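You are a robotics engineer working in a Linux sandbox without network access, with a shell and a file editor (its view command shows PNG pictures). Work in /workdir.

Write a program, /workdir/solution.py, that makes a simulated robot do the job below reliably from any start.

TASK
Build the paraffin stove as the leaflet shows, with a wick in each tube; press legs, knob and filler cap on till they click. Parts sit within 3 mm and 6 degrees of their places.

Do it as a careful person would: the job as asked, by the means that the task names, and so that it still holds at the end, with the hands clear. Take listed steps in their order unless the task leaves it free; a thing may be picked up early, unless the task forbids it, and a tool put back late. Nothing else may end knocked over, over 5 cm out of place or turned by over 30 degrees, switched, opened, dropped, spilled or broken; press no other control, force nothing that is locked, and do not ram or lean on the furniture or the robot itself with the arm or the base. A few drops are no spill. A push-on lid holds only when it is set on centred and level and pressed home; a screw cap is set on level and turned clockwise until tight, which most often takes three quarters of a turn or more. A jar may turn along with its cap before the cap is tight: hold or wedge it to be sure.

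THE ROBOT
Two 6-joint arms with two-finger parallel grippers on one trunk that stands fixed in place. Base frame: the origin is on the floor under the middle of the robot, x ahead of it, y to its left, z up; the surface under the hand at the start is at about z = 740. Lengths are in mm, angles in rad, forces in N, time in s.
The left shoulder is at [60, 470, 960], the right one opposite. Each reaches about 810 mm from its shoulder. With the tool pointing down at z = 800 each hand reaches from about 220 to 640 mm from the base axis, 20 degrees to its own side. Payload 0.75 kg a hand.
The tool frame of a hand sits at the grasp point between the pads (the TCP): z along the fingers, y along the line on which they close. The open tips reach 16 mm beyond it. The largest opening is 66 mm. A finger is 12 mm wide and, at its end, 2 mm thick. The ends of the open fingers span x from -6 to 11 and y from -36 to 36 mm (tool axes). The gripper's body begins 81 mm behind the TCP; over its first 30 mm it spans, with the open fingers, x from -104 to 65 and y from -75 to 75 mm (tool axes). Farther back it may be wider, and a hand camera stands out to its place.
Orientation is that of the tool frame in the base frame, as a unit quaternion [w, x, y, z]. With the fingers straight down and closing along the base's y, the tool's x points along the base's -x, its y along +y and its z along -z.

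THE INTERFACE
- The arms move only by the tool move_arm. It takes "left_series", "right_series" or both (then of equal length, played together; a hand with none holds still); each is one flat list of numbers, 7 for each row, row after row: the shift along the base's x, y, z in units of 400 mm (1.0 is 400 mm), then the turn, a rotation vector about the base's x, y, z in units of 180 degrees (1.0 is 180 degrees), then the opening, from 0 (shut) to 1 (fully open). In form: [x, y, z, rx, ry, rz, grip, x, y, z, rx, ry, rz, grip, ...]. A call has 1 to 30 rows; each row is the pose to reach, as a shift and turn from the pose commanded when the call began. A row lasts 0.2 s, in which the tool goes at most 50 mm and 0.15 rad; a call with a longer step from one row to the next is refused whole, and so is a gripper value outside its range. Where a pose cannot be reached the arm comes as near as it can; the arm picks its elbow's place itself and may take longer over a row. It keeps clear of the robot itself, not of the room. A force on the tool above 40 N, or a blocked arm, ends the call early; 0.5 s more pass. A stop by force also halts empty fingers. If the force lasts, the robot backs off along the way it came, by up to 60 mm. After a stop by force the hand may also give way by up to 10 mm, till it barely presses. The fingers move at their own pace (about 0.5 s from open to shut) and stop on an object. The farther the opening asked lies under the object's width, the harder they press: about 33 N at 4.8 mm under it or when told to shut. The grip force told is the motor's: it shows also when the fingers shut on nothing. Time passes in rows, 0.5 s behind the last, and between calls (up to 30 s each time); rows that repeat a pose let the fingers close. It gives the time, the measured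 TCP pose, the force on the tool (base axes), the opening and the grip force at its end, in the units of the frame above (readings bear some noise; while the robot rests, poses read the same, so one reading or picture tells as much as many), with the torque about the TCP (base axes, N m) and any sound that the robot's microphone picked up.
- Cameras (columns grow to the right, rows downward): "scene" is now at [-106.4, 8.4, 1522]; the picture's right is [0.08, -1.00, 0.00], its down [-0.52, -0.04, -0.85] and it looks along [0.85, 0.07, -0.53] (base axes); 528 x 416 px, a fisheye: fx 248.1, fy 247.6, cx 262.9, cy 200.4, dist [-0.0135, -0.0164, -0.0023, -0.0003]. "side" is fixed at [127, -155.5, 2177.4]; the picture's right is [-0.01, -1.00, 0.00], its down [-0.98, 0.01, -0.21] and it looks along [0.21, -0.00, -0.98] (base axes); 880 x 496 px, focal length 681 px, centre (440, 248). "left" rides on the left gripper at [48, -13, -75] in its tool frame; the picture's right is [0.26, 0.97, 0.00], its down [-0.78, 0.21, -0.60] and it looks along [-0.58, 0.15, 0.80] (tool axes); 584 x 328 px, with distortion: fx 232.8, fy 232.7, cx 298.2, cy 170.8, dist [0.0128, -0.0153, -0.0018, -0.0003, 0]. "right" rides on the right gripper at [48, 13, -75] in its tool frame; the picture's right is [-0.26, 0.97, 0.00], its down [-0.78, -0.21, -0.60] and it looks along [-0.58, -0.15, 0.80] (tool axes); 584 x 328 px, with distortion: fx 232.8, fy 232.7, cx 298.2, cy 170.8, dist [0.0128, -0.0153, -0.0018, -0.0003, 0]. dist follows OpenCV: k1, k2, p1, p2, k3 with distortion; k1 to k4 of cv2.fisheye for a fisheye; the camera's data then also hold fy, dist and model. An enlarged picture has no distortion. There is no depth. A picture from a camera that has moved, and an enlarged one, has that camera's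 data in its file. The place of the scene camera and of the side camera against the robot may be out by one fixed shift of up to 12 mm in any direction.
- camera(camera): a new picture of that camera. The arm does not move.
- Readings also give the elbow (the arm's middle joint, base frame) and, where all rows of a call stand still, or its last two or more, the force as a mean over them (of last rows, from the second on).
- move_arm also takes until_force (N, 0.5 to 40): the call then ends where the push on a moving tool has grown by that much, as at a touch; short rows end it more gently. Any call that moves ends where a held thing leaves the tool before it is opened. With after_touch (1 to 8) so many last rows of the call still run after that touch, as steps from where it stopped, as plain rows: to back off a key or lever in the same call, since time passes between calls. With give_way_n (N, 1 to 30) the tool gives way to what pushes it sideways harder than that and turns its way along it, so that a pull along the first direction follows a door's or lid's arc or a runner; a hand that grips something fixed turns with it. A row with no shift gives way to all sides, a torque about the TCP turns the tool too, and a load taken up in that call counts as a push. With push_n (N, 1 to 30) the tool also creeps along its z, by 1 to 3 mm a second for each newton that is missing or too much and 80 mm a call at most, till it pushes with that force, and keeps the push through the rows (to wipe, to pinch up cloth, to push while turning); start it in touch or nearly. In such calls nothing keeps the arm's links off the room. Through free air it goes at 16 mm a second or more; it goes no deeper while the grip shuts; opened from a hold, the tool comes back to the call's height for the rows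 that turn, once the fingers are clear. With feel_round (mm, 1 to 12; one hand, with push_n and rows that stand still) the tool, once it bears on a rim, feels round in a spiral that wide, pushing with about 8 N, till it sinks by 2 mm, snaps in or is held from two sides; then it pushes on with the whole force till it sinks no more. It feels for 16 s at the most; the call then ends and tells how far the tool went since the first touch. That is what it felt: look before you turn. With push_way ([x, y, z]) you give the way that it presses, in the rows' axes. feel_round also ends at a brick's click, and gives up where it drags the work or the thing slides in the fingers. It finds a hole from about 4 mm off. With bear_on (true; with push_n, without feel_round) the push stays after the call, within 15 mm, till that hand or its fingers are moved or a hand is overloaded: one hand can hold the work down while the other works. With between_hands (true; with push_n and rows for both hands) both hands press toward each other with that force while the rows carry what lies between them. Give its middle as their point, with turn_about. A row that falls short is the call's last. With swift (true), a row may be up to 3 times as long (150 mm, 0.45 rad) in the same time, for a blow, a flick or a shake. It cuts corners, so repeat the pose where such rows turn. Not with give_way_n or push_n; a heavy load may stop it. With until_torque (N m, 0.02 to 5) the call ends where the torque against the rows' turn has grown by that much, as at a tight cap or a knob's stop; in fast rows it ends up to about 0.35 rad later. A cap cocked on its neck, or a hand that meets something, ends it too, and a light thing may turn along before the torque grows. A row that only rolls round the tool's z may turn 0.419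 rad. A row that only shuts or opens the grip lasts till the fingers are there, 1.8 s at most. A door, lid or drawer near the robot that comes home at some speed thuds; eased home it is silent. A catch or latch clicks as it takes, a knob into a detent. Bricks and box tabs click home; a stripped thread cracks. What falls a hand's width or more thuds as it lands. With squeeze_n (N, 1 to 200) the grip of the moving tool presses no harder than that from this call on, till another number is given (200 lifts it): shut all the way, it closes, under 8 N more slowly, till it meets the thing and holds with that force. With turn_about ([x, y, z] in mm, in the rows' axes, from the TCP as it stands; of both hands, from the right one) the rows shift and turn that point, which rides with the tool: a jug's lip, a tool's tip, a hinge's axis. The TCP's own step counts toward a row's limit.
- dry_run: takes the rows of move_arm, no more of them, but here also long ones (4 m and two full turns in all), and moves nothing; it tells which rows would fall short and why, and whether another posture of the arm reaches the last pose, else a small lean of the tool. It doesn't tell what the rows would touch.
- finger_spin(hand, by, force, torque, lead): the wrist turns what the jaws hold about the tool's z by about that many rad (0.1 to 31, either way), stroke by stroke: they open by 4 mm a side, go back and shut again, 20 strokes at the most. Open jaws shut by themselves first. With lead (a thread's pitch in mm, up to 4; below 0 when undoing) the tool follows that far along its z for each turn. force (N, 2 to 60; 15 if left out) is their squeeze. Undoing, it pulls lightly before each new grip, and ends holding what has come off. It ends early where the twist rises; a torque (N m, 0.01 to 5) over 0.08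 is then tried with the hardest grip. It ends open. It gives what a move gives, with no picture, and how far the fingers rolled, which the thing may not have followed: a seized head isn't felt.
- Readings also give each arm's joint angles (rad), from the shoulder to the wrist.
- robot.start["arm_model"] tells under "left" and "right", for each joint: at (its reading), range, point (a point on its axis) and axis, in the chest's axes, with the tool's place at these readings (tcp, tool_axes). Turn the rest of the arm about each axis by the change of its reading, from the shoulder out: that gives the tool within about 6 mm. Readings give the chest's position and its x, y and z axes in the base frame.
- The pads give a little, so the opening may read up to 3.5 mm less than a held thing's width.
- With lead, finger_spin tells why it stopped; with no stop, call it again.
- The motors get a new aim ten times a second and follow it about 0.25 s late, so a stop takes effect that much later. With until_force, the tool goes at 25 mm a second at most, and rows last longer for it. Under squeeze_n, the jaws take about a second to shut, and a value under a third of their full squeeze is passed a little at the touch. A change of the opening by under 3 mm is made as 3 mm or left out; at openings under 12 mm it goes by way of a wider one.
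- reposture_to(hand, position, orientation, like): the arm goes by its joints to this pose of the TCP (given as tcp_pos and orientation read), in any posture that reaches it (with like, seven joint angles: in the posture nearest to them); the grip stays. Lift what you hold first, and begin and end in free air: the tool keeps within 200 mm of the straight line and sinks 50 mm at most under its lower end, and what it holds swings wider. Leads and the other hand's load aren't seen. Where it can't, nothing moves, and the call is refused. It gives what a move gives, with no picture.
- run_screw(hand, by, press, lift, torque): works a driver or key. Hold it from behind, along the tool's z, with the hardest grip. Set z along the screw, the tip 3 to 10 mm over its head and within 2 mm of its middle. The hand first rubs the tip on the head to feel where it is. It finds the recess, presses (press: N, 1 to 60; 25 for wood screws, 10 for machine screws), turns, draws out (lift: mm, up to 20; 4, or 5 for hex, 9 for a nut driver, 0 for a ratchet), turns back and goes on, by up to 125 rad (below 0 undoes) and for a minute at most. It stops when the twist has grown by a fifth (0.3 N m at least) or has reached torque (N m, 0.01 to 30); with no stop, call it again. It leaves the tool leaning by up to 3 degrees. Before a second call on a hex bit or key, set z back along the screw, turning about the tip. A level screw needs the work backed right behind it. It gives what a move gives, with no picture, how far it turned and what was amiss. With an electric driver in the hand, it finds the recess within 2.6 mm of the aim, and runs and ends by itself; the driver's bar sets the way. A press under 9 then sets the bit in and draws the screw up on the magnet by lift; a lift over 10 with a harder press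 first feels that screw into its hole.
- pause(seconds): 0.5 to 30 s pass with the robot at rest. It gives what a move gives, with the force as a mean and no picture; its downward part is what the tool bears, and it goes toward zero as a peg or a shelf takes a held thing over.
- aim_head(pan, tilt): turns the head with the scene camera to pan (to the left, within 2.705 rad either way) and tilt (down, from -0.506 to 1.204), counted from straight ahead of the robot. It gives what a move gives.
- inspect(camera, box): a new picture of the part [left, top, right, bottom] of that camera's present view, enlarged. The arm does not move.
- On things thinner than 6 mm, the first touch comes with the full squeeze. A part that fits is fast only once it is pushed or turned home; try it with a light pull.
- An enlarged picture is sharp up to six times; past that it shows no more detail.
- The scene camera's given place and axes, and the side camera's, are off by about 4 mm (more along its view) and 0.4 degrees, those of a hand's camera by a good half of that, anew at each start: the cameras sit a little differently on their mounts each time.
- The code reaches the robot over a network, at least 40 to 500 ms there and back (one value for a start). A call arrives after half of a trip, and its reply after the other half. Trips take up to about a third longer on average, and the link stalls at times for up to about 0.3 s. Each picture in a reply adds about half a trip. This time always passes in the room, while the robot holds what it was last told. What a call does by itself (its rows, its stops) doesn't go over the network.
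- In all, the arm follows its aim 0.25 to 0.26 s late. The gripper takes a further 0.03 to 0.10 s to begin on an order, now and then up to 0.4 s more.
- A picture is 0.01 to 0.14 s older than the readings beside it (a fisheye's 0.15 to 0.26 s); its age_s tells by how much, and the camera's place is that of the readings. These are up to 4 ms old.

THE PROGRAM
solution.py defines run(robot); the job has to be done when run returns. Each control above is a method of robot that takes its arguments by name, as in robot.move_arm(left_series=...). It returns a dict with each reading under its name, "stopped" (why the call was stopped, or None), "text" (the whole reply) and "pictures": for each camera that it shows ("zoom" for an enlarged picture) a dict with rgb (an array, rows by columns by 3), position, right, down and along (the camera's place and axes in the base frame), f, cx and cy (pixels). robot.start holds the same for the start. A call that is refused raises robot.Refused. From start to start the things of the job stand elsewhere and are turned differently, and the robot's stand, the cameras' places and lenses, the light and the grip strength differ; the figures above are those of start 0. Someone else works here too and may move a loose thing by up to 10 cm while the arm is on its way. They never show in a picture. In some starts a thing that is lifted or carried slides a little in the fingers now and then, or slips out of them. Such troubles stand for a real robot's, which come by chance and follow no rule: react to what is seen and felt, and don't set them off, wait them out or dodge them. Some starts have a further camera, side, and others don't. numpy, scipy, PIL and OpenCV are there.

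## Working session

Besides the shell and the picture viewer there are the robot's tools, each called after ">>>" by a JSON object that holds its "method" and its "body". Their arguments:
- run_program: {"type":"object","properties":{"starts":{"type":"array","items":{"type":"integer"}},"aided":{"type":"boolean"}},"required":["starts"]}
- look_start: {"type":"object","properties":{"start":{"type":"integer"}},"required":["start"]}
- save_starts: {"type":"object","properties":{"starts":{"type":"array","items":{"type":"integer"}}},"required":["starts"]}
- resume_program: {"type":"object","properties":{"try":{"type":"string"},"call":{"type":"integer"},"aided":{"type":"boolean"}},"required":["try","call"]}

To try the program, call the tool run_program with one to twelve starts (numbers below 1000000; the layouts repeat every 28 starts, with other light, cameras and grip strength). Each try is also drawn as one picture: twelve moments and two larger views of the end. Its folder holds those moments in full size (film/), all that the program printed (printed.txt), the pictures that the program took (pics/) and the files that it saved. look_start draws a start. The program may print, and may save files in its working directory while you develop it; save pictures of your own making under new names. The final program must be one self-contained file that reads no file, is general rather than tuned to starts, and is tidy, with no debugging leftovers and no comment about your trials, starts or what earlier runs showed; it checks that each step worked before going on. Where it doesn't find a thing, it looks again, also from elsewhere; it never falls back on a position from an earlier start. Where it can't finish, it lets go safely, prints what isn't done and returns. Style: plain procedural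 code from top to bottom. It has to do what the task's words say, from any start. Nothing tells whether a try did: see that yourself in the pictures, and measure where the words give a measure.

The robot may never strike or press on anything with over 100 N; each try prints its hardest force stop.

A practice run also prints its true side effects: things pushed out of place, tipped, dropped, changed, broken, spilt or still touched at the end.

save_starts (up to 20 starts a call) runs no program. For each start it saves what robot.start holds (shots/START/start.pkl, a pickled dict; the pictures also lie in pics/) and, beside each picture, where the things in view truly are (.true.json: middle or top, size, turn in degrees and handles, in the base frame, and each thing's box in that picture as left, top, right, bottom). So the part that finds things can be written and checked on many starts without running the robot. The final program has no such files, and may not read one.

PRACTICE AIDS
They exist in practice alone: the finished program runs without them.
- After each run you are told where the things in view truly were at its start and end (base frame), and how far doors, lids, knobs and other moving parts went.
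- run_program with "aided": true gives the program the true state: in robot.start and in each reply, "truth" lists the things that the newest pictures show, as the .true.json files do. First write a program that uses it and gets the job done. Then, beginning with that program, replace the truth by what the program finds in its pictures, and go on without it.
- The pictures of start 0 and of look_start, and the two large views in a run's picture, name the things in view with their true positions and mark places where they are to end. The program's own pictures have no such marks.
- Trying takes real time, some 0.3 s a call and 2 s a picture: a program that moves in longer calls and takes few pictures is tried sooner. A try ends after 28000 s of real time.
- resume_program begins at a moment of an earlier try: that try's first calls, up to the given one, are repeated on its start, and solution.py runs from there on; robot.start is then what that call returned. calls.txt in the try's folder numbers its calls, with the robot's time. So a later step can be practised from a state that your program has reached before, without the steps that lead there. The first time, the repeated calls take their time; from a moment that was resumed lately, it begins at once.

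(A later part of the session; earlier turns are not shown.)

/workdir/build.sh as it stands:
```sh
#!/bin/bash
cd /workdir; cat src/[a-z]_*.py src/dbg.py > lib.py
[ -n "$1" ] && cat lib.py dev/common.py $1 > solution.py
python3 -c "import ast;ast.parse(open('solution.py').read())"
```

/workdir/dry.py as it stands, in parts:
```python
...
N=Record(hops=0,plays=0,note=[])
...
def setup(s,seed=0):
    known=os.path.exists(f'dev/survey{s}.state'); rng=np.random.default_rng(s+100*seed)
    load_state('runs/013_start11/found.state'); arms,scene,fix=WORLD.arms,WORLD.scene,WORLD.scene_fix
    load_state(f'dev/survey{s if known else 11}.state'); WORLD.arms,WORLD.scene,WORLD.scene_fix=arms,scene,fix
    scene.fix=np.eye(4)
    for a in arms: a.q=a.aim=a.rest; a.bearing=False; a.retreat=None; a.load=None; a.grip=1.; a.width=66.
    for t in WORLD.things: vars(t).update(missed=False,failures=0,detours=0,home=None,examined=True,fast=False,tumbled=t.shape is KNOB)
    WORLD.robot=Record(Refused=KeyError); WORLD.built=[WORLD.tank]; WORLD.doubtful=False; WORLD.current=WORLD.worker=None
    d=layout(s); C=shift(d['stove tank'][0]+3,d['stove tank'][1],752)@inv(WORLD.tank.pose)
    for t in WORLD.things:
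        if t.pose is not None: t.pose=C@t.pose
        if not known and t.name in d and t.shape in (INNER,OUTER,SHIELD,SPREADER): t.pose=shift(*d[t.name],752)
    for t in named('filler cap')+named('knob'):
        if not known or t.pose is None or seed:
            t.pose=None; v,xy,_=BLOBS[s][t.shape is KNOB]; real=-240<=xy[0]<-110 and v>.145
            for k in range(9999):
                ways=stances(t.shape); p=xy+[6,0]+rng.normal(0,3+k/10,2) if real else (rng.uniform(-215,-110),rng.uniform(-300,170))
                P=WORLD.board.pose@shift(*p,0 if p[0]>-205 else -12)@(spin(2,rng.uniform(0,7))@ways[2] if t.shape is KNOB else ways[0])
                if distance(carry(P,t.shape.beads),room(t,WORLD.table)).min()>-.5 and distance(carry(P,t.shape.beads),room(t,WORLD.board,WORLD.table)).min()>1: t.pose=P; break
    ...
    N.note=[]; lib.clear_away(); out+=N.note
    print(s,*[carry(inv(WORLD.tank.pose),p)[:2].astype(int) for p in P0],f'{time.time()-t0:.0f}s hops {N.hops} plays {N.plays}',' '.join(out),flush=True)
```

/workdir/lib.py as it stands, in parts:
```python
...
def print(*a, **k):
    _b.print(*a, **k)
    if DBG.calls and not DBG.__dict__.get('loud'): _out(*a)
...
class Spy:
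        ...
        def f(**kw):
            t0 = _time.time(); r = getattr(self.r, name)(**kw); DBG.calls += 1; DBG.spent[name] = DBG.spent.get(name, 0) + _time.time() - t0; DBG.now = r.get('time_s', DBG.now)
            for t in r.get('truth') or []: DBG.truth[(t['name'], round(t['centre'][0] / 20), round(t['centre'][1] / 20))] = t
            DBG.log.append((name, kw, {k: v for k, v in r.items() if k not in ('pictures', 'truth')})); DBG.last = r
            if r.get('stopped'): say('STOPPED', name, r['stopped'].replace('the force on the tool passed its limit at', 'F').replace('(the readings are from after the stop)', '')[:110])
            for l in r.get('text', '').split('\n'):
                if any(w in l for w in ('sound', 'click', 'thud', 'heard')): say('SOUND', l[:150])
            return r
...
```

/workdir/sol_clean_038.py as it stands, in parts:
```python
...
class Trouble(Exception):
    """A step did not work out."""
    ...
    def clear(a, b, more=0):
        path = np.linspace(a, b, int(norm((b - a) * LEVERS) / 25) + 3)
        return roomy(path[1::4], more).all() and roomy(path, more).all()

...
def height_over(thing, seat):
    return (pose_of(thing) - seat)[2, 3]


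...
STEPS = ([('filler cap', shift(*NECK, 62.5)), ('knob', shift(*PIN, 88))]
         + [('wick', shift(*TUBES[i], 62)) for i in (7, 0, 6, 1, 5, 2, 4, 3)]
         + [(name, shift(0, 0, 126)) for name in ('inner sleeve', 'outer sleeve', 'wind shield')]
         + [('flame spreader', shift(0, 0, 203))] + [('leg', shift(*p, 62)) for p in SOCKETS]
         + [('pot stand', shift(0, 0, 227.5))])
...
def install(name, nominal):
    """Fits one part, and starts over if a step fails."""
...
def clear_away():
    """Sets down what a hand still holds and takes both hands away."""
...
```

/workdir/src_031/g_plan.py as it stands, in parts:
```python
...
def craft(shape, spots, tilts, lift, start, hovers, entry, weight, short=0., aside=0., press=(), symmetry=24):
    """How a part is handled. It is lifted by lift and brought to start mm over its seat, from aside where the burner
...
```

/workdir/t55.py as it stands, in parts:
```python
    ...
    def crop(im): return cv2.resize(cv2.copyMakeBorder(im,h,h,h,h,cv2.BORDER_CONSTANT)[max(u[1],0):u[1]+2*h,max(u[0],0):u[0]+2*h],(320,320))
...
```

```bash
cd /workdir && ./build.sh && cat src/[a-z]_*.py > /tmp/clean.py && diff sol_clean_038.py /tmp/clean.py; grep -cE "DBG|say\(" /tmp/clean.py; awk 'length>120' /tmp/clean.py
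cat > dry5.py <<'EOF'
# whole job offline; the first alignment of each kind of part fails after its look
import dry,sys,time
from dry import *
lib.check_hold=lambda t:None
lib.examine=lambda t:setattr(t,'examined',True)
lib.ATTEMPTS=6
failed=set()
def measure(t,seat,p,f=lib.measure):
    f(t,seat,p)
    if t.name not in failed and height_over(t,seat)<t.shape.craft.hovers[-1]+5: failed.add(t.name); raise Trouble('X')
lib.measure=measure
for s in map(int,sys.argv[1:]):
    setup(s); failed.clear(); out=[]; t0=time.time()
    for name,nom in STEPS:
        N.note=[]
        try: lib.install(name,nom)
        except Trouble as e: out.append(name[:5]+" FAILED "+" ".join(N.note)[:190]); break
        out.append(name[:2]+':'+' '.join(N.note).replace('[trying again: X]','X'))
    N.note=[]; lib.clear_away(); print(s,f'{time.time()-t0:.0f}s',' '.join(out+N.note),flush=True)
EOF
export OMP_NUM_THREADS=1 OPENBLAS_NUM_THREADS=1; (timeout 400 python3 dry5.py 0 5 21 > /tmp/a.txt 2>&1 &  timeout 400 python3 dry5.py 4 11 27 > /tmp/b.txt 2>&1; wait); cat /tmp/a.txt /tmp/b.txt
```

```text
1065a1066,1070
> def overturns(pose):
>     """The poses of the pot stand that have its ring in the same place, but the other side up."""
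>     return pose @ shift(0, 0, 4) @ spin(0, np.pi) @ spin(2, np.radians(np.arange(0, 120, 10)))
> 
> 
1182c1187,1188
<     """Poses that give much the same picture: nearer and farther, and for a rod slid along and leaning."""
---
>     """Poses that give much the same picture: nearer and farther, for a rod slid along and leaning, and for the pot
>     stand overturned."""
1184a1191,1192
>     if shape is STAND:
>         poses = np.vstack([poses, overturns(pose)])
1389c1397
<     the knob also by its ends, and the pot stand by its faces."""
---
>     the knob also by its ends, and the pot stand by its faces and from its lower side."""
1400a1409,1410
>         options += [((a, 78, h, 44, abs(tilt) / 10 - 9), (0, np.copysign(180 - abs(tilt), tilt), roll), 0)
>                     for a in range(0, 120, 12) for h in (5, 7.5) for tilt in tilts[:7] for roll in (0, 180)]
1457a1468,1472
> def overturned(thing):
>     """Whether it is the pot stand and lies on its fins or is held from its lower side."""
>     return thing.shape is STAND and (thing.hold[2, 2] if thing.arm else -thing.pose[2, 2]) > 0.4
> 
> 
1517c1532
<     some failures the hand may pass closer to other things."""
---
>     some failures the hand may pass closer to other things. A grip by its faces cannot turn the pot stand over."""
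1523a1539
>         merit[overturned(thing) & (craft.widths < 10)] = -np.inf
1554,1556c1570
<     shape, others = thing.shape, room(thing, WORLD.board, WORLD.table)
<     if shape is STAND:
<         yield from (t.pose @ spin(2, a * DEG) for t in WORLD.things if t.shape is BATTENS for a in range(0, 120, 10))
---
>     shape, others = thing.shape, screens(thing)
1557a1572,1574
>     ways = [flip(shape)] if overturned(thing) else ways
>     for battens in [t for t in WORLD.things if t.shape is BATTENS and shape is STAND]:
>         yield from battens.pose @ ways[0] @ spin(2, np.radians(np.arange(0, 120, 10)))
1575,1576c1592,1594
< def plan_stopover(thing, seat):
<     """The best of some places on the board where the part can be set down for a better grip, or None."""
---
> def plan_stopover(thing, seat, fall=0):
>     """The best of some places on the board where the part can be let go, or None. Where it may fall so many mm, it
>     is held aslant, which brings one edge of a wide part down to the board."""
1578a1597,1599
>         if fall:
>             way, turn = RNG.uniform(0, 2 * np.pi, 2)
>             place = twist(np.r_[fall * UP, polar(fall / 110, way)], place[:3, 3]) @ place @ spin(2, turn)
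1611c1632,1633
< def place_in_air(shape):
---
> def place_in_air(thing):
>     """Some pose between the hands: upright, but on edge for an overturned pot stand."""
1613c1635,1636
<     return shift(top - shape.height * UP) @ spin(2, RNG.uniform(0, 2 * np.pi))
---
>     lean = RNG.choice([-1, 1]) * RNG.uniform(70, 110) * DEG if overturned(thing) else 0
>     return shift(top - thing.shape.height * UP) @ spin(0, lean) @ spin(2, RNG.uniform(0, 2 * np.pi))
1624c1647
<     plans = [plan_transfer(thing, place_in_air(thing.shape), options) for _ in range(10)]
---
>     plans = [plan_transfer(thing, place_in_air(thing), options) for _ in range(10)]
1631,1632c1654,1655
<     for _ in range(12 if thing.shape is STAND else 30):
<         there = plan_place(thing, place_in_air(thing.shape))
---
>     for _ in range(12 if thing.shape is STAND and not overturned(thing) else 30):
>         there = plan_place(thing, place_in_air(thing))
1661c1684
<     if shape is STAND or shape in SLENDER or thing.examined or thing.arm or not thing.tumbled:
---
>     if shape in SLENDER or thing.examined or thing.arm or not thing.tumbled:
1662a1686,1687
>     if shape is STAND:
>         return thing.guesses[1:] + list(overturns(thing.pose))
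1668c1693,1694
<     """Corrects the place of a thing that stands or lies about; tells whether the pictures show it."""
---
>     """Corrects the place of a thing that stands or lies about; tells whether the pictures show it. The pot stand's
>     ring looks alike from both sides, so there the sum of the edges borne out decides."""
1672c1698,1699
<     seen = max(fits, key=lambda s: s.score * s.count / (s.count + 8), default=None)
---
>     seen = max(fits, default=None,
>                key=lambda s: (s.score - 0.35) * s.count if shape is STAND else s.score * s.count / (s.count + 8))
1935c1962
<     """Holds the part straight over its seat, as the cameras confirm."""
---
>     """Holds the part straight over its seat, as the cameras confirm. If that fails, the way out is straight up."""
1937a1965
>         arm.retreat = shift(craft.start * UP) @ aligned(thing, seat)
2010a2039,2040
>     if thing.shape is STAND and thing.tumbled:
>         check_hold(thing)
2028,2029c2058,2061
<     """Sets the held part down on the board, where it can best be taken on to the seat."""
<     arm, plan = thing.arm, plan_stopover(thing, seat)
---
>     """Sets the held part down on the board, where it can best be taken on to the seat. With no seat given, a part
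>     that the hand cannot bring right down is let go as low as can be."""
>     falls = (0, 6, 14, 25, 35, 50, 70) if seat is None else (0,)
>     arm, plan = thing.arm, next(filter(None, (plan_stopover(thing, seat, fall) for fall in falls)), None)
2214,2216c2246,2248
<     """Sets down what a hand still holds and takes both hands away."""
<     back_off()
<     for arm in WORLD.arms if WORLD.board else ():
---
>     """Sets down what a hand still holds and takes both hands away; each hand gets several goes at it."""
>     for arm in 4 * WORLD.arms if WORLD.board else ():
>         back_off()
0
0 61s fi:r-4 X kn:r-7 X wi:r-1 X wi:r-1 wi:r-4 wi:r-1 wi:r-3 wi:r-2 wi:r-1 wi:r-5 in:r1 X ou:r-1 X wi:r-1 X fl:r1 X le:r-1 X le:r1 le:r1 po:l-1 r-1 HANDED X
5 13s fille FAILED [trying again: the filler cap cannot be gripped where it is] [trying again: the filler cap cannot be gripped where it is] [trying again: the filler cap cannot be gripped where it is] [trying
Traceback (most recent call last):
  File "/workdir/dry5.py", line 16, in <module>
    try: lib.install(name,nom)
         ~~~~~~~~~~~^^^^^^^^^^
  File "/workdir/lib.py", line 2230, in install
    done = attempt(name, nominal)
  File "/workdir/lib.py", line 2204, in attempt
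    find_missing()
    ~~~~~~~~~~~~^^
  File "/workdir/lib.py", line 1368, in find_missing
    survey()
    ~~~~~~^^
  File "/workdir/lib.py", line 1321, in survey
    search(thing, tiles, 0.35, thing.not_at)
    ~~~~~~^^^^^^^^^^^^^^^^^^^^^^^^^^^^^^^^^^
  File "/workdir/lib.py", line 1166, in search
    found = [entry for pic, area in tiles for way in ways for entry in sweep(shape, floor @ way, pic, area, others, 4)]
                                                                       ~~~~~^^^^^^^^^^^^^^^^^^^^^^^^^^^^^^^^^^^^^^^^^^
  File "/workdir/lib.py", line 1090, in sweep
    if not in_frame(pic, pixels(pic, carry(T, shape.middle)), -20):
                         ~~~~~~^^^^^^^^^^^^^^^^^^^^^^^^^^^^^
  File "/workdir/lib.py", line 381, in pixels
    if pic.lens == 'fisheye':
       ^^^^^^^^
AttributeError: 'Record' object has no attribute 'lens'
4 58s fi:r-3 X kn:r0 X wi:l-5 X wi:l-2 wi:l-4 wi:l-1 wi:l-3 wi:l-1 wi:l-2 wi:l-1 in:r-0 X ou:r-3 X wi:r-3 X fl:r0 X le:r-3 X le:l-0 le:r-0 po:l-0 r-0 HANDED X
11 60s fi:r-5 X kn:r-7 X wi:l-4 X wi:l-2 wi:l-4 wi:l-1 wi:l-2 wi:l-1 wi:l-2 wi:l-1 in:r-0 X ou:r-3 X wi:r-4 X fl:r-0 X le:r-5 X le:l-0 le:r-0 po:l-2 r-0 HANDED X
27 57s fi:r-7 X kn:r0 X wi:l-2 X wi:l-1 wi:l-2 wi:l-1 wi:l-1 wi:l-1 wi:l-1 wi:l-1 in:l1 X ou:r-7 X wi:r-4 X fl:r-1 X le:l-5 X le:l1 le:r-0 po:l-7 X
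```

```bash
cd /workdir; export OMP_NUM_THREADS=1 OPENBLAS_NUM_THREADS=1; cat src_038/[a-z]_*.py src/dbg.py > lib.py; for s in 5 21; do N=1 timeout 200 python3 dry.py $s 2>&1 | tail -1 | cut -c1-200; done; ./build.sh; cat src/[a-z]_*.py > solution.py; cmp solution.py /tmp/clean.py && echo clean; python3 unused.py; cp solution.py sol_clean_043.py; rm -rf src_043; cp -r src src_043; ls runs | sed 's/.*start//' | sort -n | uniq | tail -16 | tr '\n' ' '; df -h /workdir | tail -1
```

```text
5 [-130   76] [-227   96] 8s hops 12 plays 4 fille FAILED [trying again: the filler cap cannot be gripped where it is] [trying again: the filler cap
AttributeError: 'Record' object has no attribute 'lens'
clean
unused global run
unused field None
140 141 152 166 170 171 172 173 174 175 176 177 178 179 180 181 /dev/vda        252G   41G   41G  50% /
```

>>> {"method": "run_program", "body": {"starts": [190,191,192,193,194,195,196,197,198,199,200,201]}}

```text
start 190: the program ran to its end; ended at 1016 s after 705 calls; force stops 0; side effects: none; picture: runs/043_start190/film.png
truly, at the start (base frame, mm): stove tank middle [490.0, -99.0, 819.0], turned -90.0 degrees; glass fibre wick middle [325.0, 234.0, 793.0], turned -90.0 degrees; glass fibre wick middle [326.0, 198.0, 793.0], turned -90.0 degrees; glass fibre wick middle [326.0, 162.0, 793.0], turned -90.0 degrees; glass fibre wick middle [326.0, 126.0, 793.0], turned -90.0 degrees; glass fibre wick middle [370.0, 235.0, 793.0], turned -90.0 degrees; glass fibre wick middle [371.0, 199.0, 793.0], turned -90.0 degrees; glass fibre wick middle [371.0, 163.0, 793.0], turned -90.0 degrees; glass fibre wick middle [371.0, 127.0, 793.0], turned -90.0 degrees; inner sleeve middle [424.0, -275.0, 794.0], turned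 -90.0 degrees; outer sleeve middle [399.0, -507.0, 793.0], turned 135.0 degrees; wind shield middle [559.0, -364.0, 798.0], turned -175.0 degrees; flame spreader middle [334.0, -301.0, 766.0], turned -90.0 degrees; pot stand middle [516.0, 156.0, 775.0], turned -90.0 degrees; stove leg middle [326.0, 74.0, 840.0], turned -90.0 degrees; stove leg middle [327.0, 34.0, 840.0], turned -90.0 degrees
truly, at the end (base frame, mm): stove tank middle [490.0, -99.0, 819.0], turned -90.0 degrees; glass fibre wick middle [508.0, -135.0, 855.0], turned -33.0 degrees; glass fibre wick middle [478.0, -136.0, 855.0], turned -77.0 degrees; glass fibre wick middle [456.0, -115.0, 855.0], turned -64.0 degrees; glass fibre wick middle [528.0, -114.0, 855.0], turned -122.0 degrees; glass fibre wick middle [527.0, -84.0, 855.0], turned -52.0 degrees; glass fibre wick middle [507.0, -64.0, 855.0], turned -59.0 degrees; glass fibre wick middle [478.0, -63.0, 855.0], turned -54.0 degrees; glass fibre wick middle [457.0, -85.0, 855.0], turned -51.0 degrees; inner sleeve middle [493.0, -99.0, 920.0], turned -59.0 degrees; outer sleeve middle [493.0, -99.0, 923.0], turned -150.0 degrees; wind shield middle [494.0, -99.0, 924.0], turned -147.0 degrees; flame spreader middle [493.0, -98.0, 969.0], turned -44.0 degrees; pot stand middle [491.0, -99.0, 991.0], turned -90.0 degrees; stove leg middle [448.0, -23.0, 903.0], turned -51.0 degrees; stove leg middle [449.0, -176.0, 903.0], turned -120.0 degrees
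the stove is built

start 191: the program ran to its end; ended at 940 s after 692 calls; force stops 0; side effects: none; picture: runs/043_start191/film.png
truly, at the start (base frame, mm): stove tank middle [480.0, 28.0, 819.0], turned -92.0 degrees; glass fibre wick middle [330.0, 369.0, 793.0], turned -92.0 degrees; glass fibre wick middle [329.0, 333.0, 793.0], turned -92.0 degrees; glass fibre wick middle [327.0, 297.0, 793.0], turned -92.0 degrees; glass fibre wick middle [326.0, 261.0, 793.0], turned -92.0 degrees; glass fibre wick middle [375.0, 367.0, 793.0], turned -92.0 degrees; glass fibre wick middle [374.0, 331.0, 793.0], turned -92.0 degrees; glass fibre wick middle [372.0, 295.0, 793.0], turned -92.0 degrees; glass fibre wick middle [371.0, 260.0, 793.0], turned -92.0 degrees; inner sleeve middle [406.0, -144.0, 794.0], turned -92.0 degrees; outer sleeve middle [395.0, -337.0, 797.0], turned 180.0 degrees; wind shield middle [606.0, -213.0, 798.0], turned 108.0 degrees; flame spreader middle [316.0, -166.0, 766.0], turned -92.0 degrees; pot stand middle [517.0, 282.0, 775.0], turned -92.0 degrees; stove leg middle [324.0, 209.0, 840.0], turned -92.0 degrees; stove leg middle [323.0, 169.0, 840.0], turned -92.0 degrees
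truly, at the end (base frame, mm): stove tank middle [480.0, 29.0, 819.0], turned -92.0 degrees; glass fibre wick middle [519.0, 13.0, 855.0], turned -120.0 degrees; glass fibre wick middle [497.0, -7.0, 855.0], turned -80.0 degrees; glass fibre wick middle [467.0, -6.0, 855.0], turned -91.0 degrees; glass fibre wick middle [447.0, 16.0, 855.0], turned -100.0 degrees; glass fibre wick middle [519.0, 43.0, 855.0], turned -96.0 degrees; glass fibre wick middle [499.0, 64.0, 855.0], turned -101.0 degrees; glass fibre wick middle [470.0, 65.0, 855.0], turned -90.0 degrees; glass fibre wick middle [448.0, 44.0, 855.0], turned -49.0 degrees; inner sleeve middle [484.0, 28.0, 920.0], turned -77.0 degrees; outer sleeve middle [484.0, 28.0, 923.0], turned 176.0 degrees; wind shield middle [484.0, 29.0, 924.0], turned 118.0 degrees; flame spreader middle [483.0, 28.0, 969.0], turned -136.0 degrees; pot stand middle [482.0, 29.0, 991.0], turned -92.0 degrees; stove leg middle [571.0, 26.0, 903.0], turned -113.0 degrees; stove leg middle [442.0, 106.0, 903.0], turned -81.0 degrees
the stove is built

start 192: the program ran to its end; ended at 1312 s after 696 calls; force stops 0; side effects: none; picture: runs/043_start192/film.png
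truly, at the start (base frame, mm): stove tank middle [528.0, -2.0, 819.0], turned -92.0 degrees; glass fibre wick middle [377.0, 338.0, 793.0], turned -92.0 degrees; glass fibre wick middle [376.0, 302.0, 793.0], turned -92.0 degrees; glass fibre wick middle [374.0, 266.0, 793.0], turned -92.0 degrees; glass fibre wick middle [373.0, 230.0, 793.0], turned -92.0 degrees; glass fibre wick middle [422.0, 337.0, 793.0], turned -92.0 degrees; glass fibre wick middle [421.0, 301.0, 793.0], turned -92.0 degrees; glass fibre wick middle [419.0, 265.0, 793.0], turned -92.0 degrees; glass fibre wick middle [418.0, 229.0, 793.0], turned -92.0 degrees; inner sleeve middle [456.0, -175.0, 794.0], turned -92.0 degrees; outer sleeve middle [432.0, -304.0, 797.0], turned -92.0 degrees; wind shield middle [620.0, -260.0, 798.0], turned -81.0 degrees; flame spreader middle [324.0, -127.0, 766.0], turned 127.0 degrees; pot stand middle [564.0, 252.0, 775.0], turned -92.0 degrees; stove leg middle [372.0, 178.0, 840.0], turned -92.0 degrees; stove leg middle [371.0, 138.0, 840.0], turned -92.0 degrees
truly, at the end (base frame, mm): stove tank middle [529.0, -2.0, 819.0], turned -91.0 degrees; glass fibre wick middle [567.0, -18.0, 855.0], turned -52.0 degrees; glass fibre wick middle [547.0, -39.0, 855.0], turned -67.0 degrees; glass fibre wick middle [518.0, 34.0, 855.0], turned -74.0 degrees; glass fibre wick middle [496.0, -16.0, 855.0], turned -39.0 degrees; glass fibre wick middle [568.0, 12.0, 855.0], turned -76.0 degrees; glass fibre wick middle [547.0, 33.0, 855.0], turned -83.0 degrees; glass fibre wick middle [516.0, -38.0, 855.0], turned -53.0 degrees; glass fibre wick middle [497.0, 13.0, 855.0], turned -54.0 degrees; inner sleeve middle [533.0, -2.0, 920.0], turned -62.0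 degrees; outer sleeve middle [532.0, -3.0, 923.0], turned -110.0 degrees; wind shield middle [531.0, -3.0, 924.0], turned -85.0 degrees; flame spreader middle [533.0, -1.0, 969.0], turned -174.0 degrees; pot stand middle [532.0, -2.0, 991.0], turned 149.0 degrees; stove leg middle [490.0, 75.0, 903.0], turned -91.0 degrees; stove leg middle [487.0, -78.0, 903.0], turned -105.0 degrees
trying again: the flame spreader is no longer where it was
the stove is built

start 193: the program ran to its end; ended at 1236 s after 782 calls; force stops 0; side effects: none; picture: runs/043_start193/film.png
truly, at the start (base frame, mm): stove tank middle [494.0, -71.0, 819.0], turned -91.0 degrees; glass fibre wick middle [336.0, 266.0, 793.0], turned -91.0 degrees; glass fibre wick middle [335.0, 230.0, 793.0], turned -91.0 degrees; glass fibre wick middle [335.0, 194.0, 793.0], turned -91.0 degrees; glass fibre wick middle [335.0, 158.0, 793.0], turned -91.0 degrees; glass fibre wick middle [381.0, 265.0, 793.0], turned -91.0 degrees; glass fibre wick middle [380.0, 229.0, 793.0], turned -91.0 degrees; glass fibre wick middle [380.0, 193.0, 793.0], turned -91.0 degrees; glass fibre wick middle [380.0, 157.0, 793.0], turned -91.0 degrees; inner sleeve middle [464.0, -272.0, 794.0], turned 150.0 degrees; outer sleeve middle [374.0, -424.0, 797.0], turned -125.0 degrees; wind shield middle [619.0, -358.0, 798.0], turned -114.0 degrees; flame spreader middle [335.0, -269.0, 766.0], turned -91.0 degrees; pot stand middle [525.0, 184.0, 775.0], turned -91.0 degrees; stove leg middle [334.0, 106.0, 840.0], turned -91.0 degrees; stove leg middle [334.0, 66.0, 840.0], turned -91.0 degrees
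truly, at the end (base frame, mm): stove tank middle [494.0, -71.0, 819.0], turned -91.0 degrees; glass fibre wick middle [511.0, -107.0, 855.0], turned -50.0 degrees; glass fibre wick middle [482.0, -107.0, 855.0], turned -69.0 degrees; glass fibre wick middle [461.0, -86.0, 855.0], turned -61.0 degrees; glass fibre wick middle [533.0, -87.0, 855.0], turned -132.0 degrees; glass fibre wick middle [534.0, -57.0, 855.0], turned -70.0 degrees; glass fibre wick middle [513.0, -36.0, 855.0], turned -75.0 degrees; glass fibre wick middle [483.0, -36.0, 855.0], turned -65.0 degrees; glass fibre wick middle [462.0, -56.0, 855.0], turned -51.0 degrees; inner sleeve middle [498.0, -70.0, 920.0], turned 150.0 degrees; outer sleeve middle [496.0, -71.0, 923.0], turned -60.0 degrees; wind shield middle [496.0, -71.0, 924.0], turned -67.0 degrees; flame spreader middle [498.0, -69.0, 969.0], turned -120.0 degrees; pot stand middle [525.0, 184.0, 775.0], turned -91.0 degrees; stove leg middle [333.0, 105.0, 840.0], turned -84.0 degrees; stove leg middle [454.0, 6.0, 903.0], turned -59.0 degrees
trying again: the leg is no longer where it was
trying again: the fingers missed the leg
trying again: the leg is no longer where it was
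trying again: the leg lies otherwise than it seemed
trying again: the leg is no longer where it was
trying again: the leg is no longer where it was
trying again: the leg is no longer where it was
trying again: the leg lies otherwise than it seemed
trying again: the leg is no longer where it was
trying again: the leg is no longer where it was
trying again: the leg is no longer where it was
trying again: the leg is no longer where it was
trying again: the leg is no longer where it was
trying again: the leg is no longer where it was
stopped: the leg could not be fitted; not fitted: leg, pot stand

start 194: the program ran to its end; ended at 955 s after 693 calls; force stops 0; side effects: none; picture: runs/043_start194/film.png
truly, at the start (base frame, mm): stove tank middle [530.0, -20.0, 819.0], turned -90.0 degrees; glass fibre wick middle [368.0, 315.0, 793.0], turned -90.0 degrees; glass fibre wick middle [368.0, 279.0, 793.0], turned -90.0 degrees; glass fibre wick middle [368.0, 243.0, 793.0], turned -90.0 degrees; glass fibre wick middle [368.0, 207.0, 793.0], turned -90.0 degrees; glass fibre wick middle [413.0, 315.0, 793.0], turned -90.0 degrees; glass fibre wick middle [413.0, 279.0, 793.0], turned -90.0 degrees; glass fibre wick middle [413.0, 243.0, 793.0], turned -90.0 degrees; glass fibre wick middle [413.0, 207.0, 793.0], turned -90.0 degrees; inner sleeve middle [463.0, -195.0, 794.0], turned -90.0 degrees; outer sleeve middle [361.0, -398.0, 794.0], turned 89.0 degrees; wind shield middle [653.0, -285.0, 798.0], turned 128.0 degrees; flame spreader middle [319.0, -279.0, 763.0], turned -94.0 degrees; pot stand middle [558.0, 235.0, 775.0], turned -90.0 degrees; stove leg middle [368.0, 155.0, 840.0], turned -90.0 degrees; stove leg middle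 [368.0, 115.0, 840.0], turned -90.0 degrees
truly, at the end (base frame, mm): stove tank middle [530.0, -20.0, 819.0], turned -90.0 degrees; glass fibre wick middle [569.0, -35.0, 855.0], turned -77.0 degrees; glass fibre wick middle [547.0, 16.0, 855.0], turned -75.0 degrees; glass fibre wick middle [518.0, 16.0, 855.0], turned -80.0 degrees; glass fibre wick middle [497.0, -5.0, 855.0], turned -116.0 degrees; glass fibre wick middle [568.0, -5.0, 855.0], turned -72.0 degrees; glass fibre wick middle [548.0, -56.0, 855.0], turned -62.0 degrees; glass fibre wick middle [518.0, -56.0, 855.0], turned -57.0 degrees; glass fibre wick middle [497.0, -35.0, 855.0], turned -33.0 degrees; inner sleeve middle [533.0, -20.0, 920.0], turned -105.0 degrees; outer sleeve middle [533.0, -19.0, 923.0], turned -174.0 degrees; wind shield middle [534.0, -20.0, 924.0], turned 179.0 degrees; flame spreader middle [533.0, -19.0, 969.0], turned 175.0 degrees; pot stand middle [533.0, -20.0, 991.0], turned -90.0 degrees; stove leg middle [489.0, 56.0, 903.0], turned -75.0 degrees; stove leg middle [489.0, -96.0, 903.0], turned -105.0 degrees
trying again: the pot stand has slipped out of the fingers
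the stove is built

start 195: the program ran to its end; ended at 1099 s after 733 calls; force stops 0; side effects: none; picture: runs/043_start195/film.png
truly, at the start (base frame, mm): stove tank middle [486.0, 44.0, 819.0], turned -91.0 degrees; glass fibre wick middle [332.0, 383.0, 793.0], turned -91.0 degrees; glass fibre wick middle [331.0, 347.0, 793.0], turned -91.0 degrees; glass fibre wick middle [330.0, 311.0, 793.0], turned -91.0 degrees; glass fibre wick middle [329.0, 275.0, 793.0], turned -91.0 degrees; glass fibre wick middle [377.0, 382.0, 793.0], turned -91.0 degrees; glass fibre wick middle [376.0, 346.0, 793.0], turned -91.0 degrees; glass fibre wick middle [375.0, 310.0, 793.0], turned -91.0 degrees; glass fibre wick middle [374.0, 274.0, 793.0], turned -91.0 degrees; inner sleeve middle [415.0, -129.0, 794.0], turned -91.0 degrees; outer sleeve middle [383.0, -317.0, 797.0], turned -176.0 degrees; wind shield middle [600.0, -212.0, 798.0], turned -61.0 degrees; flame spreader middle [325.0, -152.0, 766.0], turned -91.0 degrees; pot stand middle [520.0, 299.0, 775.0], turned -91.0 degrees; stove leg middle [328.0, 223.0, 840.0], turned -91.0 degrees; stove leg middle [327.0, 183.0, 840.0], turned -91.0 degrees
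truly, at the end (base frame, mm): stove tank middle [486.0, 44.0, 819.0], turned -92.0 degrees; glass fibre wick middle [523.0, 29.0, 855.0], turned -117.0 degrees; glass fibre wick middle [504.0, 80.0, 855.0], turned -100.0 degrees; glass fibre wick middle [473.0, 9.0, 855.0], turned -92.0 degrees; glass fibre wick middle [452.0, 31.0, 855.0], turned -94.0 degrees; glass fibre wick middle [525.0, 58.0, 855.0], turned -95.0 degrees; glass fibre wick middle [502.0, 9.0, 855.0], turned -88.0 degrees; glass fibre wick middle [475.0, 81.0, 855.0], turned -90.0 degrees; glass fibre wick middle [454.0, 60.0, 855.0], turned -96.0 degrees; inner sleeve middle [490.0, 44.0, 920.0], turned -77.0 degrees; outer sleeve middle [489.0, 44.0, 923.0], turned 165.0 degrees; wind shield middle [489.0, 43.0, 924.0], turned -67.0 degrees; flame spreader middle [490.0, 45.0, 969.0], turned -61.0 degrees; pot stand middle [490.0, 44.0, 991.0], turned -91.0 degrees; stove leg middle [577.0, 42.0, 903.0], turned -127.0 degrees; stove leg middle [447.0, 122.0, 903.0], turned -87.0 degrees
trying again: the knob lies otherwise than it seemed
trying again: the knob lies otherwise than it seemed
the stove is built

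start 196: the program ran to its end; ended at 957 s after 707 calls; force stops 0; side effects: none; picture: runs/043_start196/film.png
truly, at the start (base frame, mm): stove tank middle [482.0, -171.0, 819.0], turned -90.0 degrees; glass fibre wick middle [320.0, 164.0, 793.0], turned -90.0 degrees; glass fibre wick middle [320.0, 128.0, 793.0], turned -90.0 degrees; glass fibre wick middle [320.0, 92.0, 793.0], turned -90.0 degrees; glass fibre wick middle [320.0, 56.0, 793.0], turned -90.0 degrees; glass fibre wick middle [365.0, 164.0, 793.0], turned -90.0 degrees; glass fibre wick middle [365.0, 128.0, 793.0], turned -90.0 degrees; glass fibre wick middle [365.0, 92.0, 793.0], turned -90.0 degrees; glass fibre wick middle [365.0, 56.0, 793.0], turned -90.0 degrees; inner sleeve middle [415.0, -346.0, 794.0], turned -90.0 degrees; outer sleeve middle [398.0, -492.0, 797.0], turned 93.0 degrees; wind shield middle [579.0, -466.0, 798.0], turned 98.0 degrees; flame spreader middle [325.0, -371.0, 766.0], turned -90.0 degrees; pot stand middle [510.0, 84.0, 775.0], turned -90.0 degrees; stove leg middle [320.0, 4.0, 840.0], turned -90.0 degrees; stove leg middle [320.0, -36.0, 840.0], turned -90.0 degrees
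truly, at the end (base frame, mm): stove tank middle [483.0, -171.0, 819.0], turned -90.0 degrees; glass fibre wick middle [471.0, -136.0, 855.0], turned -165.0 degrees; glass fibre wick middle [501.0, -206.0, 855.0], turned -161.0 degrees; glass fibre wick middle [522.0, -156.0, 855.0], turned -102.0 degrees; glass fibre wick middle [521.0, -185.0, 855.0], turned -120.0 degrees; glass fibre wick middle [450.0, -186.0, 855.0], turned -142.0 degrees; glass fibre wick middle [500.0, -136.0, 855.0], turned -126.0 degrees; glass fibre wick middle [450.0, -156.0, 855.0], turned -103.0 degrees; glass fibre wick middle [471.0, -206.0, 855.0], turned -102.0 degrees; inner sleeve middle [487.0, -171.0, 920.0], turned -75.0 degrees; outer sleeve middle [486.0, -170.0, 923.0], turned 122.0 degrees; wind shield middle [486.0, -171.0, 924.0], turned 127.0 degrees; flame spreader middle [487.0, -171.0, 969.0], turned -60.0 degrees; pot stand middle [486.0, -170.0, 991.0], turned 150.0 degrees; stove leg middle [441.0, -247.0, 903.0], turned -125.0 degrees; stove leg middle [442.0, -94.0, 903.0], turned -101.0 degrees
trying again: the fingers missed the wick
the stove is built

start 197: the program ran to its end; ended at 914 s after 663 calls; force stops 0; side effects: none; picture: runs/043_start197/film.png
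truly, at the start (base frame, mm): stove tank middle [532.0, 6.0, 819.0], turned -91.0 degrees; glass fibre wick middle [376.0, 344.0, 793.0], turned -91.0 degrees; glass fibre wick middle [375.0, 308.0, 793.0], turned -91.0 degrees; glass fibre wick middle [375.0, 272.0, 793.0], turned -91.0 degrees; glass fibre wick middle [374.0, 236.0, 793.0], turned -91.0 degrees; glass fibre wick middle [421.0, 343.0, 793.0], turned -91.0 degrees; glass fibre wick middle [420.0, 307.0, 793.0], turned -91.0 degrees; glass fibre wick middle [420.0, 271.0, 793.0], turned -91.0 degrees; glass fibre wick middle [419.0, 235.0, 793.0], turned -91.0 degrees; inner sleeve middle [462.0, -168.0, 794.0], turned -91.0 degrees; outer sleeve middle [449.0, -334.0, 797.0], turned 7.0 degrees; wind shield middle [662.0, -252.0, 798.0], turned -28.0 degrees; flame spreader middle [372.0, -191.0, 766.0], turned -91.0 degrees; pot stand middle [565.0, 260.0, 775.0], turned -91.0 degrees; stove leg middle [373.0, 184.0, 840.0], turned -91.0 degrees; stove leg middle [373.0, 144.0, 840.0], turned -91.0 degrees
truly, at the end (base frame, mm): stove tank middle [532.0, 6.0, 819.0], turned -91.0 degrees; glass fibre wick middle [570.0, -10.0, 855.0], turned -64.0 degrees; glass fibre wick middle [550.0, 41.0, 855.0], turned -79.0 degrees; glass fibre wick middle [520.0, 42.0, 855.0], turned -79.0 degrees; glass fibre wick middle [500.0, 21.0, 855.0], turned -117.0 degrees; glass fibre wick middle [570.0, 20.0, 855.0], turned -78.0 degrees; glass fibre wick middle [549.0, -30.0, 855.0], turned -67.0 degrees; glass fibre wick middle [519.0, -29.0, 855.0], turned -52.0 degrees; glass fibre wick middle [499.0, -8.0, 855.0], turned -42.0 degrees; inner sleeve middle [536.0, 6.0, 920.0], turned -61.0 degrees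; outer sleeve middle [535.0, 5.0, 923.0], turned -12.0 degrees; wind shield middle [534.0, 6.0, 924.0], turned -18.0 degrees; flame spreader middle [536.0, 7.0, 969.0], turned -120.0 degrees; pot stand middle [535.0, 6.0, 991.0], turned -91.0 degrees; stove leg middle [492.0, 83.0, 903.0], turned -79.0 degrees; stove leg middle [490.0, -70.0, 903.0], turned -110.0 degrees
the stove is built

start 198: the program ran to its end; ended at 945 s after 678 calls; force stops 0; side effects: none; picture: runs/043_start198/film.png
truly, at the start (base frame, mm): stove tank middle [482.0, -109.0, 819.0], turned -92.0 degrees; glass fibre wick middle [330.0, 230.0, 793.0], turned -92.0 degrees; glass fibre wick middle [329.0, 194.0, 793.0], turned -92.0 degrees; glass fibre wick middle [328.0, 158.0, 793.0], turned -92.0 degrees; glass fibre wick middle [327.0, 122.0, 793.0], turned -92.0 degrees; glass fibre wick middle [375.0, 229.0, 793.0], turned -92.0 degrees; glass fibre wick middle [374.0, 193.0, 793.0], turned -92.0 degrees; glass fibre wick middle [373.0, 157.0, 793.0], turned -92.0 degrees; glass fibre wick middle [372.0, 121.0, 793.0], turned -92.0 degrees; inner sleeve middle [411.0, -282.0, 794.0], turned -92.0 degrees; outer sleeve middle [408.0, -506.0, 794.0], turned -127.0 degrees; wind shield middle [534.0, -340.0, 798.0], turned -92.0 degrees; flame spreader middle [320.0, -305.0, 766.0], turned -92.0 degrees; pot stand middle [517.0, 145.0, 775.0], turned -92.0 degrees; stove leg middle [325.0, 70.0, 840.0], turned -92.0 degrees; stove leg middle [324.0, 30.0, 840.0], turned -92.0 degrees
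truly, at the end (base frame, mm): stove tank middle [483.0, -108.0, 819.0], turned -92.0 degrees; glass fibre wick middle [501.0, -73.0, 855.0], turned -60.0 degrees; glass fibre wick middle [472.0, -72.0, 855.0], turned -57.0 degrees; glass fibre wick middle [521.0, -95.0, 855.0], turned -107.0 degrees; glass fibre wick middle [520.0, -124.0, 855.0], turned -113.0 degrees; glass fibre wick middle [499.0, -144.0, 855.0], turned -47.0 degrees; glass fibre wick middle [469.0, -143.0, 855.0], turned -79.0 degrees; glass fibre wick middle [450.0, -122.0, 855.0], turned -64.0 degrees; glass fibre wick middle [451.0, -92.0, 855.0], turned -55.0 degrees; inner sleeve middle [486.0, -108.0, 920.0], turned -62.0 degrees; outer sleeve middle [485.0, -108.0, 923.0], turned -67.0 degrees; wind shield middle [485.0, -108.0, 924.0], turned -61.0 degrees; flame spreader middle [486.0, -108.0, 969.0], turned -107.0 degrees; pot stand middle [484.0, -108.0, 991.0], turned -92.0 degrees; stove leg middle [444.0, -31.0, 903.0], turned -64.0 degrees; stove leg middle [440.0, -183.0, 903.0], turned -124.0 degrees
the stove is built

start 199: the program ran to its end; ended at 1192 s after 694 calls; force stops 0; side effects: none; picture: runs/043_start199/film.png
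truly, at the start (base frame, mm): stove tank middle [483.0, -113.0, 819.0], turned -89.0 degrees; glass fibre wick middle [317.0, 220.0, 793.0], turned -89.0 degrees; glass fibre wick middle [318.0, 184.0, 793.0], turned -89.0 degrees; glass fibre wick middle [318.0, 148.0, 793.0], turned -89.0 degrees; glass fibre wick middle [318.0, 112.0, 793.0], turned -89.0 degrees; glass fibre wick middle [362.0, 220.0, 793.0], turned -89.0 degrees; glass fibre wick middle [363.0, 184.0, 793.0], turned -89.0 degrees; glass fibre wick middle [363.0, 148.0, 793.0], turned -89.0 degrees; glass fibre wick middle [363.0, 112.0, 793.0], turned -89.0 degrees; inner sleeve middle [418.0, -289.0, 794.0], turned -89.0 degrees; outer sleeve middle [356.0, -509.0, 795.0], turned -22.0 degrees; wind shield middle [590.0, -406.0, 798.0], turned 147.0 degrees; flame spreader middle [302.0, -332.0, 766.0], turned -35.0 degrees; pot stand middle [508.0, 142.0, 775.0], turned -89.0 degrees; stove leg middle [319.0, 60.0, 840.0], turned -89.0 degrees; stove leg middle [319.0, 20.0, 840.0], turned -89.0 degrees
truly, at the end (base frame, mm): stove tank middle [483.0, -113.0, 819.0], turned -89.0 degrees; glass fibre wick middle [471.0, -149.0, 855.0], turned -27.0 degrees; glass fibre wick middle [501.0, -150.0, 855.0], turned -162.0 degrees; glass fibre wick middle [521.0, -98.0, 855.0], turned -111.0 degrees; glass fibre wick middle [521.0, -128.0, 855.0], turned -121.0 degrees; glass fibre wick middle [499.0, -77.0, 855.0], turned -74.0 degrees; glass fibre wick middle [470.0, -78.0, 855.0], turned -26.0 degrees; glass fibre wick middle [449.0, -129.0, 855.0], turned -31.0 degrees; glass fibre wick middle [449.0, -99.0, 855.0], turned -42.0 degrees; inner sleeve middle [485.0, -114.0, 920.0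], turned -89.0 degrees; outer sleeve middle [487.0, -113.0, 923.0], turned 36.0 degrees; wind shield middle [487.0, -113.0, 924.0], turned 175.0 degrees; flame spreader middle [485.0, -113.0, 969.0], turned -47.0 degrees; pot stand middle [486.0, -114.0, 991.0], turned -90.0 degrees; stove leg middle [442.0, -190.0, 903.0], turned -118.0 degrees; stove leg middle [441.0, -38.0, 903.0], turned -94.0 degrees
the stove is built

start 200: the program ran to its end; ended at 912 s after 696 calls; force stops 0; side effects: none; picture: runs/043_start200/film.png
truly, at the start (base frame, mm): stove tank middle [486.0, -56.0, 819.0], turned -92.0 degrees; glass fibre wick middle [333.0, 283.0, 793.0], turned -92.0 degrees; glass fibre wick middle [332.0, 247.0, 793.0], turned -92.0 degrees; glass fibre wick middle [331.0, 211.0, 793.0], turned -92.0 degrees; glass fibre wick middle [330.0, 175.0, 793.0], turned -92.0 degrees; glass fibre wick middle [378.0, 282.0, 793.0], turned -92.0 degrees; glass fibre wick middle [377.0, 246.0, 793.0], turned -92.0 degrees; glass fibre wick middle [376.0, 210.0, 793.0], turned -92.0 degrees; glass fibre wick middle [375.0, 174.0, 793.0], turned -92.0 degrees; inner sleeve middle [414.0, -229.0, 794.0], turned -92.0 degrees; outer sleeve middle [353.0, -445.0, 795.0], turned 115.0 degrees; wind shield middle [572.0, -293.0, 798.0], turned 42.0 degrees; flame spreader middle [323.0, -252.0, 766.0], turned -92.0 degrees; pot stand middle [521.0, 198.0, 775.0], turned -92.0 degrees; stove leg middle [329.0, 123.0, 840.0], turned -92.0 degrees; stove leg middle [328.0, 83.0, 840.0], turned -92.0 degrees
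truly, at the end (base frame, mm): stove tank middle [486.0, -57.0, 819.0], turned -91.0 degrees; glass fibre wick middle [524.0, -43.0, 855.0], turned -69.0 degrees; glass fibre wick middle [503.0, -93.0, 855.0], turned -63.0 degrees; glass fibre wick middle [475.0, -21.0, 855.0], turned -76.0 degrees; glass fibre wick middle [454.0, -70.0, 855.0], turned -52.0 degrees; glass fibre wick middle [524.0, -72.0, 855.0], turned -78.0 degrees; glass fibre wick middle [505.0, -22.0, 855.0], turned -85.0 degrees; glass fibre wick middle [473.0, -92.0, 855.0], turned -57.0 degrees; glass fibre wick middle [454.0, -42.0, 855.0], turned -52.0 degrees; inner sleeve middle [488.0, -57.0, 920.0], turned -90.0 degrees; outer sleeve middle [490.0, -56.0, 923.0], turned -151.0 degrees; wind shield middle [489.0, -57.0, 924.0], turned 54.0 degrees; flame spreader middle [489.0, -56.0, 969.0], turned -120.0 degrees; pot stand middle [488.0, -58.0, 991.0], turned 149.0 degrees; stove leg middle [447.0, 20.0, 903.0], turned -77.0 degrees; stove leg middle [444.0, -132.0, 903.0], turned -118.0 degrees
trying again: the pot stand lies otherwise than it seemed
the stove is built

start 201: the program ran to its end; ended at 1059 s after 734 calls; force stops 0; side effects: none; picture: runs/043_start201/film.png
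truly, at the start (base frame, mm): stove tank middle [484.0, 55.0, 819.0], turned -91.0 degrees; glass fibre wick middle [325.0, 392.0, 793.0], turned -91.0 degrees; glass fibre wick middle [325.0, 356.0, 793.0], turned -91.0 degrees; glass fibre wick middle [325.0, 320.0, 793.0], turned -91.0 degrees; glass fibre wick middle [324.0, 284.0, 793.0], turned -91.0 degrees; glass fibre wick middle [370.0, 391.0, 793.0], turned -91.0 degrees; glass fibre wick middle [370.0, 355.0, 793.0], turned -91.0 degrees; glass fibre wick middle [370.0, 319.0, 793.0], turned -91.0 degrees; glass fibre wick middle [369.0, 283.0, 793.0], turned -91.0 degrees; inner sleeve middle [416.0, -119.0, 794.0], turned -91.0 degrees; outer sleeve middle [424.0, -220.0, 797.0], turned -179.0 degrees; wind shield middle [577.0, -215.0, 798.0], turned 171.0 degrees; flame spreader middle [325.0, -143.0, 766.0], turned -91.0 degrees; pot stand middle [515.0, 310.0, 775.0], turned -91.0 degrees; stove leg middle [324.0, 232.0, 840.0], turned -91.0 degrees; stove leg middle [324.0, 192.0, 840.0], turned -91.0 degrees
truly, at the end (base frame, mm): stove tank middle [484.0, 56.0, 819.0], turned -90.0 degrees; glass fibre wick middle [522.0, 41.0, 855.0], turned -115.0 degrees; glass fibre wick middle [501.0, 91.0, 855.0], turned -104.0 degrees; glass fibre wick middle [472.0, 91.0, 855.0], turned -78.0 degrees; glass fibre wick middle [451.0, 41.0, 855.0], turned -105.0 degrees; glass fibre wick middle [522.0, 70.0, 855.0], turned -100.0 degrees; glass fibre wick middle [502.0, 20.0, 855.0], turned -78.0 degrees; glass fibre wick middle [471.0, 20.0, 855.0], turned -97.0 degrees; glass fibre wick middle [451.0, 71.0, 855.0], turned -48.0 degrees; inner sleeve middle [488.0, 55.0, 920.0], turned -75.0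 degrees; outer sleeve middle [488.0, 55.0, 923.0], turned 149.0 degrees; wind shield middle [487.0, 55.0, 924.0], turned 151.0 degrees; flame spreader middle [489.0, 56.0, 969.0], turned -75.0 degrees; pot stand middle [486.0, 56.0, 991.0], turned -90.0 degrees; stove leg middle [575.0, 55.0, 903.0], turned -100.0 degrees; stove leg middle [443.0, 132.0, 903.0], turned -81.0 degrees
trying again: the knob is no longer where it was
the stove is built
```

```bash
cd /workdir; cmp solution.py runs/043_start201/solution.py && echo same; ls runs/043_start190/film; python3 - <<'EOF'
from PIL import Image, ImageDraw
im=Image.new('RGB',(1600,1200))
for i,s in enumerate(range(190,202)):
    f=Image.open(f'/workdir/runs/043_start{s}/film.png').crop((190,640,470,920)).resize((400,400),Image.LANCZOS)
    ImageDraw.Draw(f).text((5,5),str(s),fill=(0,255,255)); im.paste(f,(400*(i%4),400*(i//4)))
im.save('/tmp/ends.png')
EOF
ls runs/043_start193/pics | grep png | sort -n | tail -90 | tr '\n' ' '
```

```text
same
00_0s.png
01_52s.png
02_86s.png
03_124s.png
04_173s.png
05_243s.png
06_335s.png
07_463s.png
08_637s.png
09_745s.png
10_879s.png
11_1016s.png
594_zoom.png 595_zoom.png 600_zoom.png 602_zoom.png 606_zoom.png 614_zoom.png 618_zoom.png 623_zoom.png 637_zoom.png 642_zoom.png 643_zoom.png 644_zoom.png 645_zoom.png 646_zoom.png 647_zoom.png 651_zoom.png 657_zoom.png 665_zoom.png 668_zoom.png 673_zoom.png 678_zoom.png 681_zoom.png 693_zoom.png 698_zoom.png 699_zoom.png 700_zoom.png 701_zoom.png 702_zoom.png 703_zoom.png 706_zoom.png 714_zoom.png 719_zoom.png 720_zoom.png 721_zoom.png 722_zoom.png 723_zoom.png 724_zoom.png 727_zoom.png 730_zoom.png 731_zoom.png 732_zoom.png 733_zoom.png 734_zoom.png 735_zoom.png 740_zoom.png 744_zoom.png 745_zoom.png 746_zoom.png 747_zoom.png 748_zoom.png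 749_zoom.png 754_zoom.png 759_zoom.png 763_zoom.png 764_zoom.png 765_zoom.png 766_zoom.png 767_zoom.png 768_zoom.png 773_zoom.png 777_zoom.png 778_zoom.png 779_zoom.png 780_zoom.png 781_zoom.png 782_zoom.png 786_zoom.png 790_zoom.png 791_zoom.png 792_zoom.png 793_zoom.png 794_zoom.png 795_zoom.png 801_zoom.png 806_zoom.png 807_zoom.png 808_zoom.png 809_zoom.png 810_zoom.png 811_zoom.png 814_zoom.png 818_zoom.png 821_zoom.png 822_zoom.png 823_zoom.png 824_zoom.png 825_zoom.png 826_zoom.png 831_zoom.png 837_zoom.png 
```

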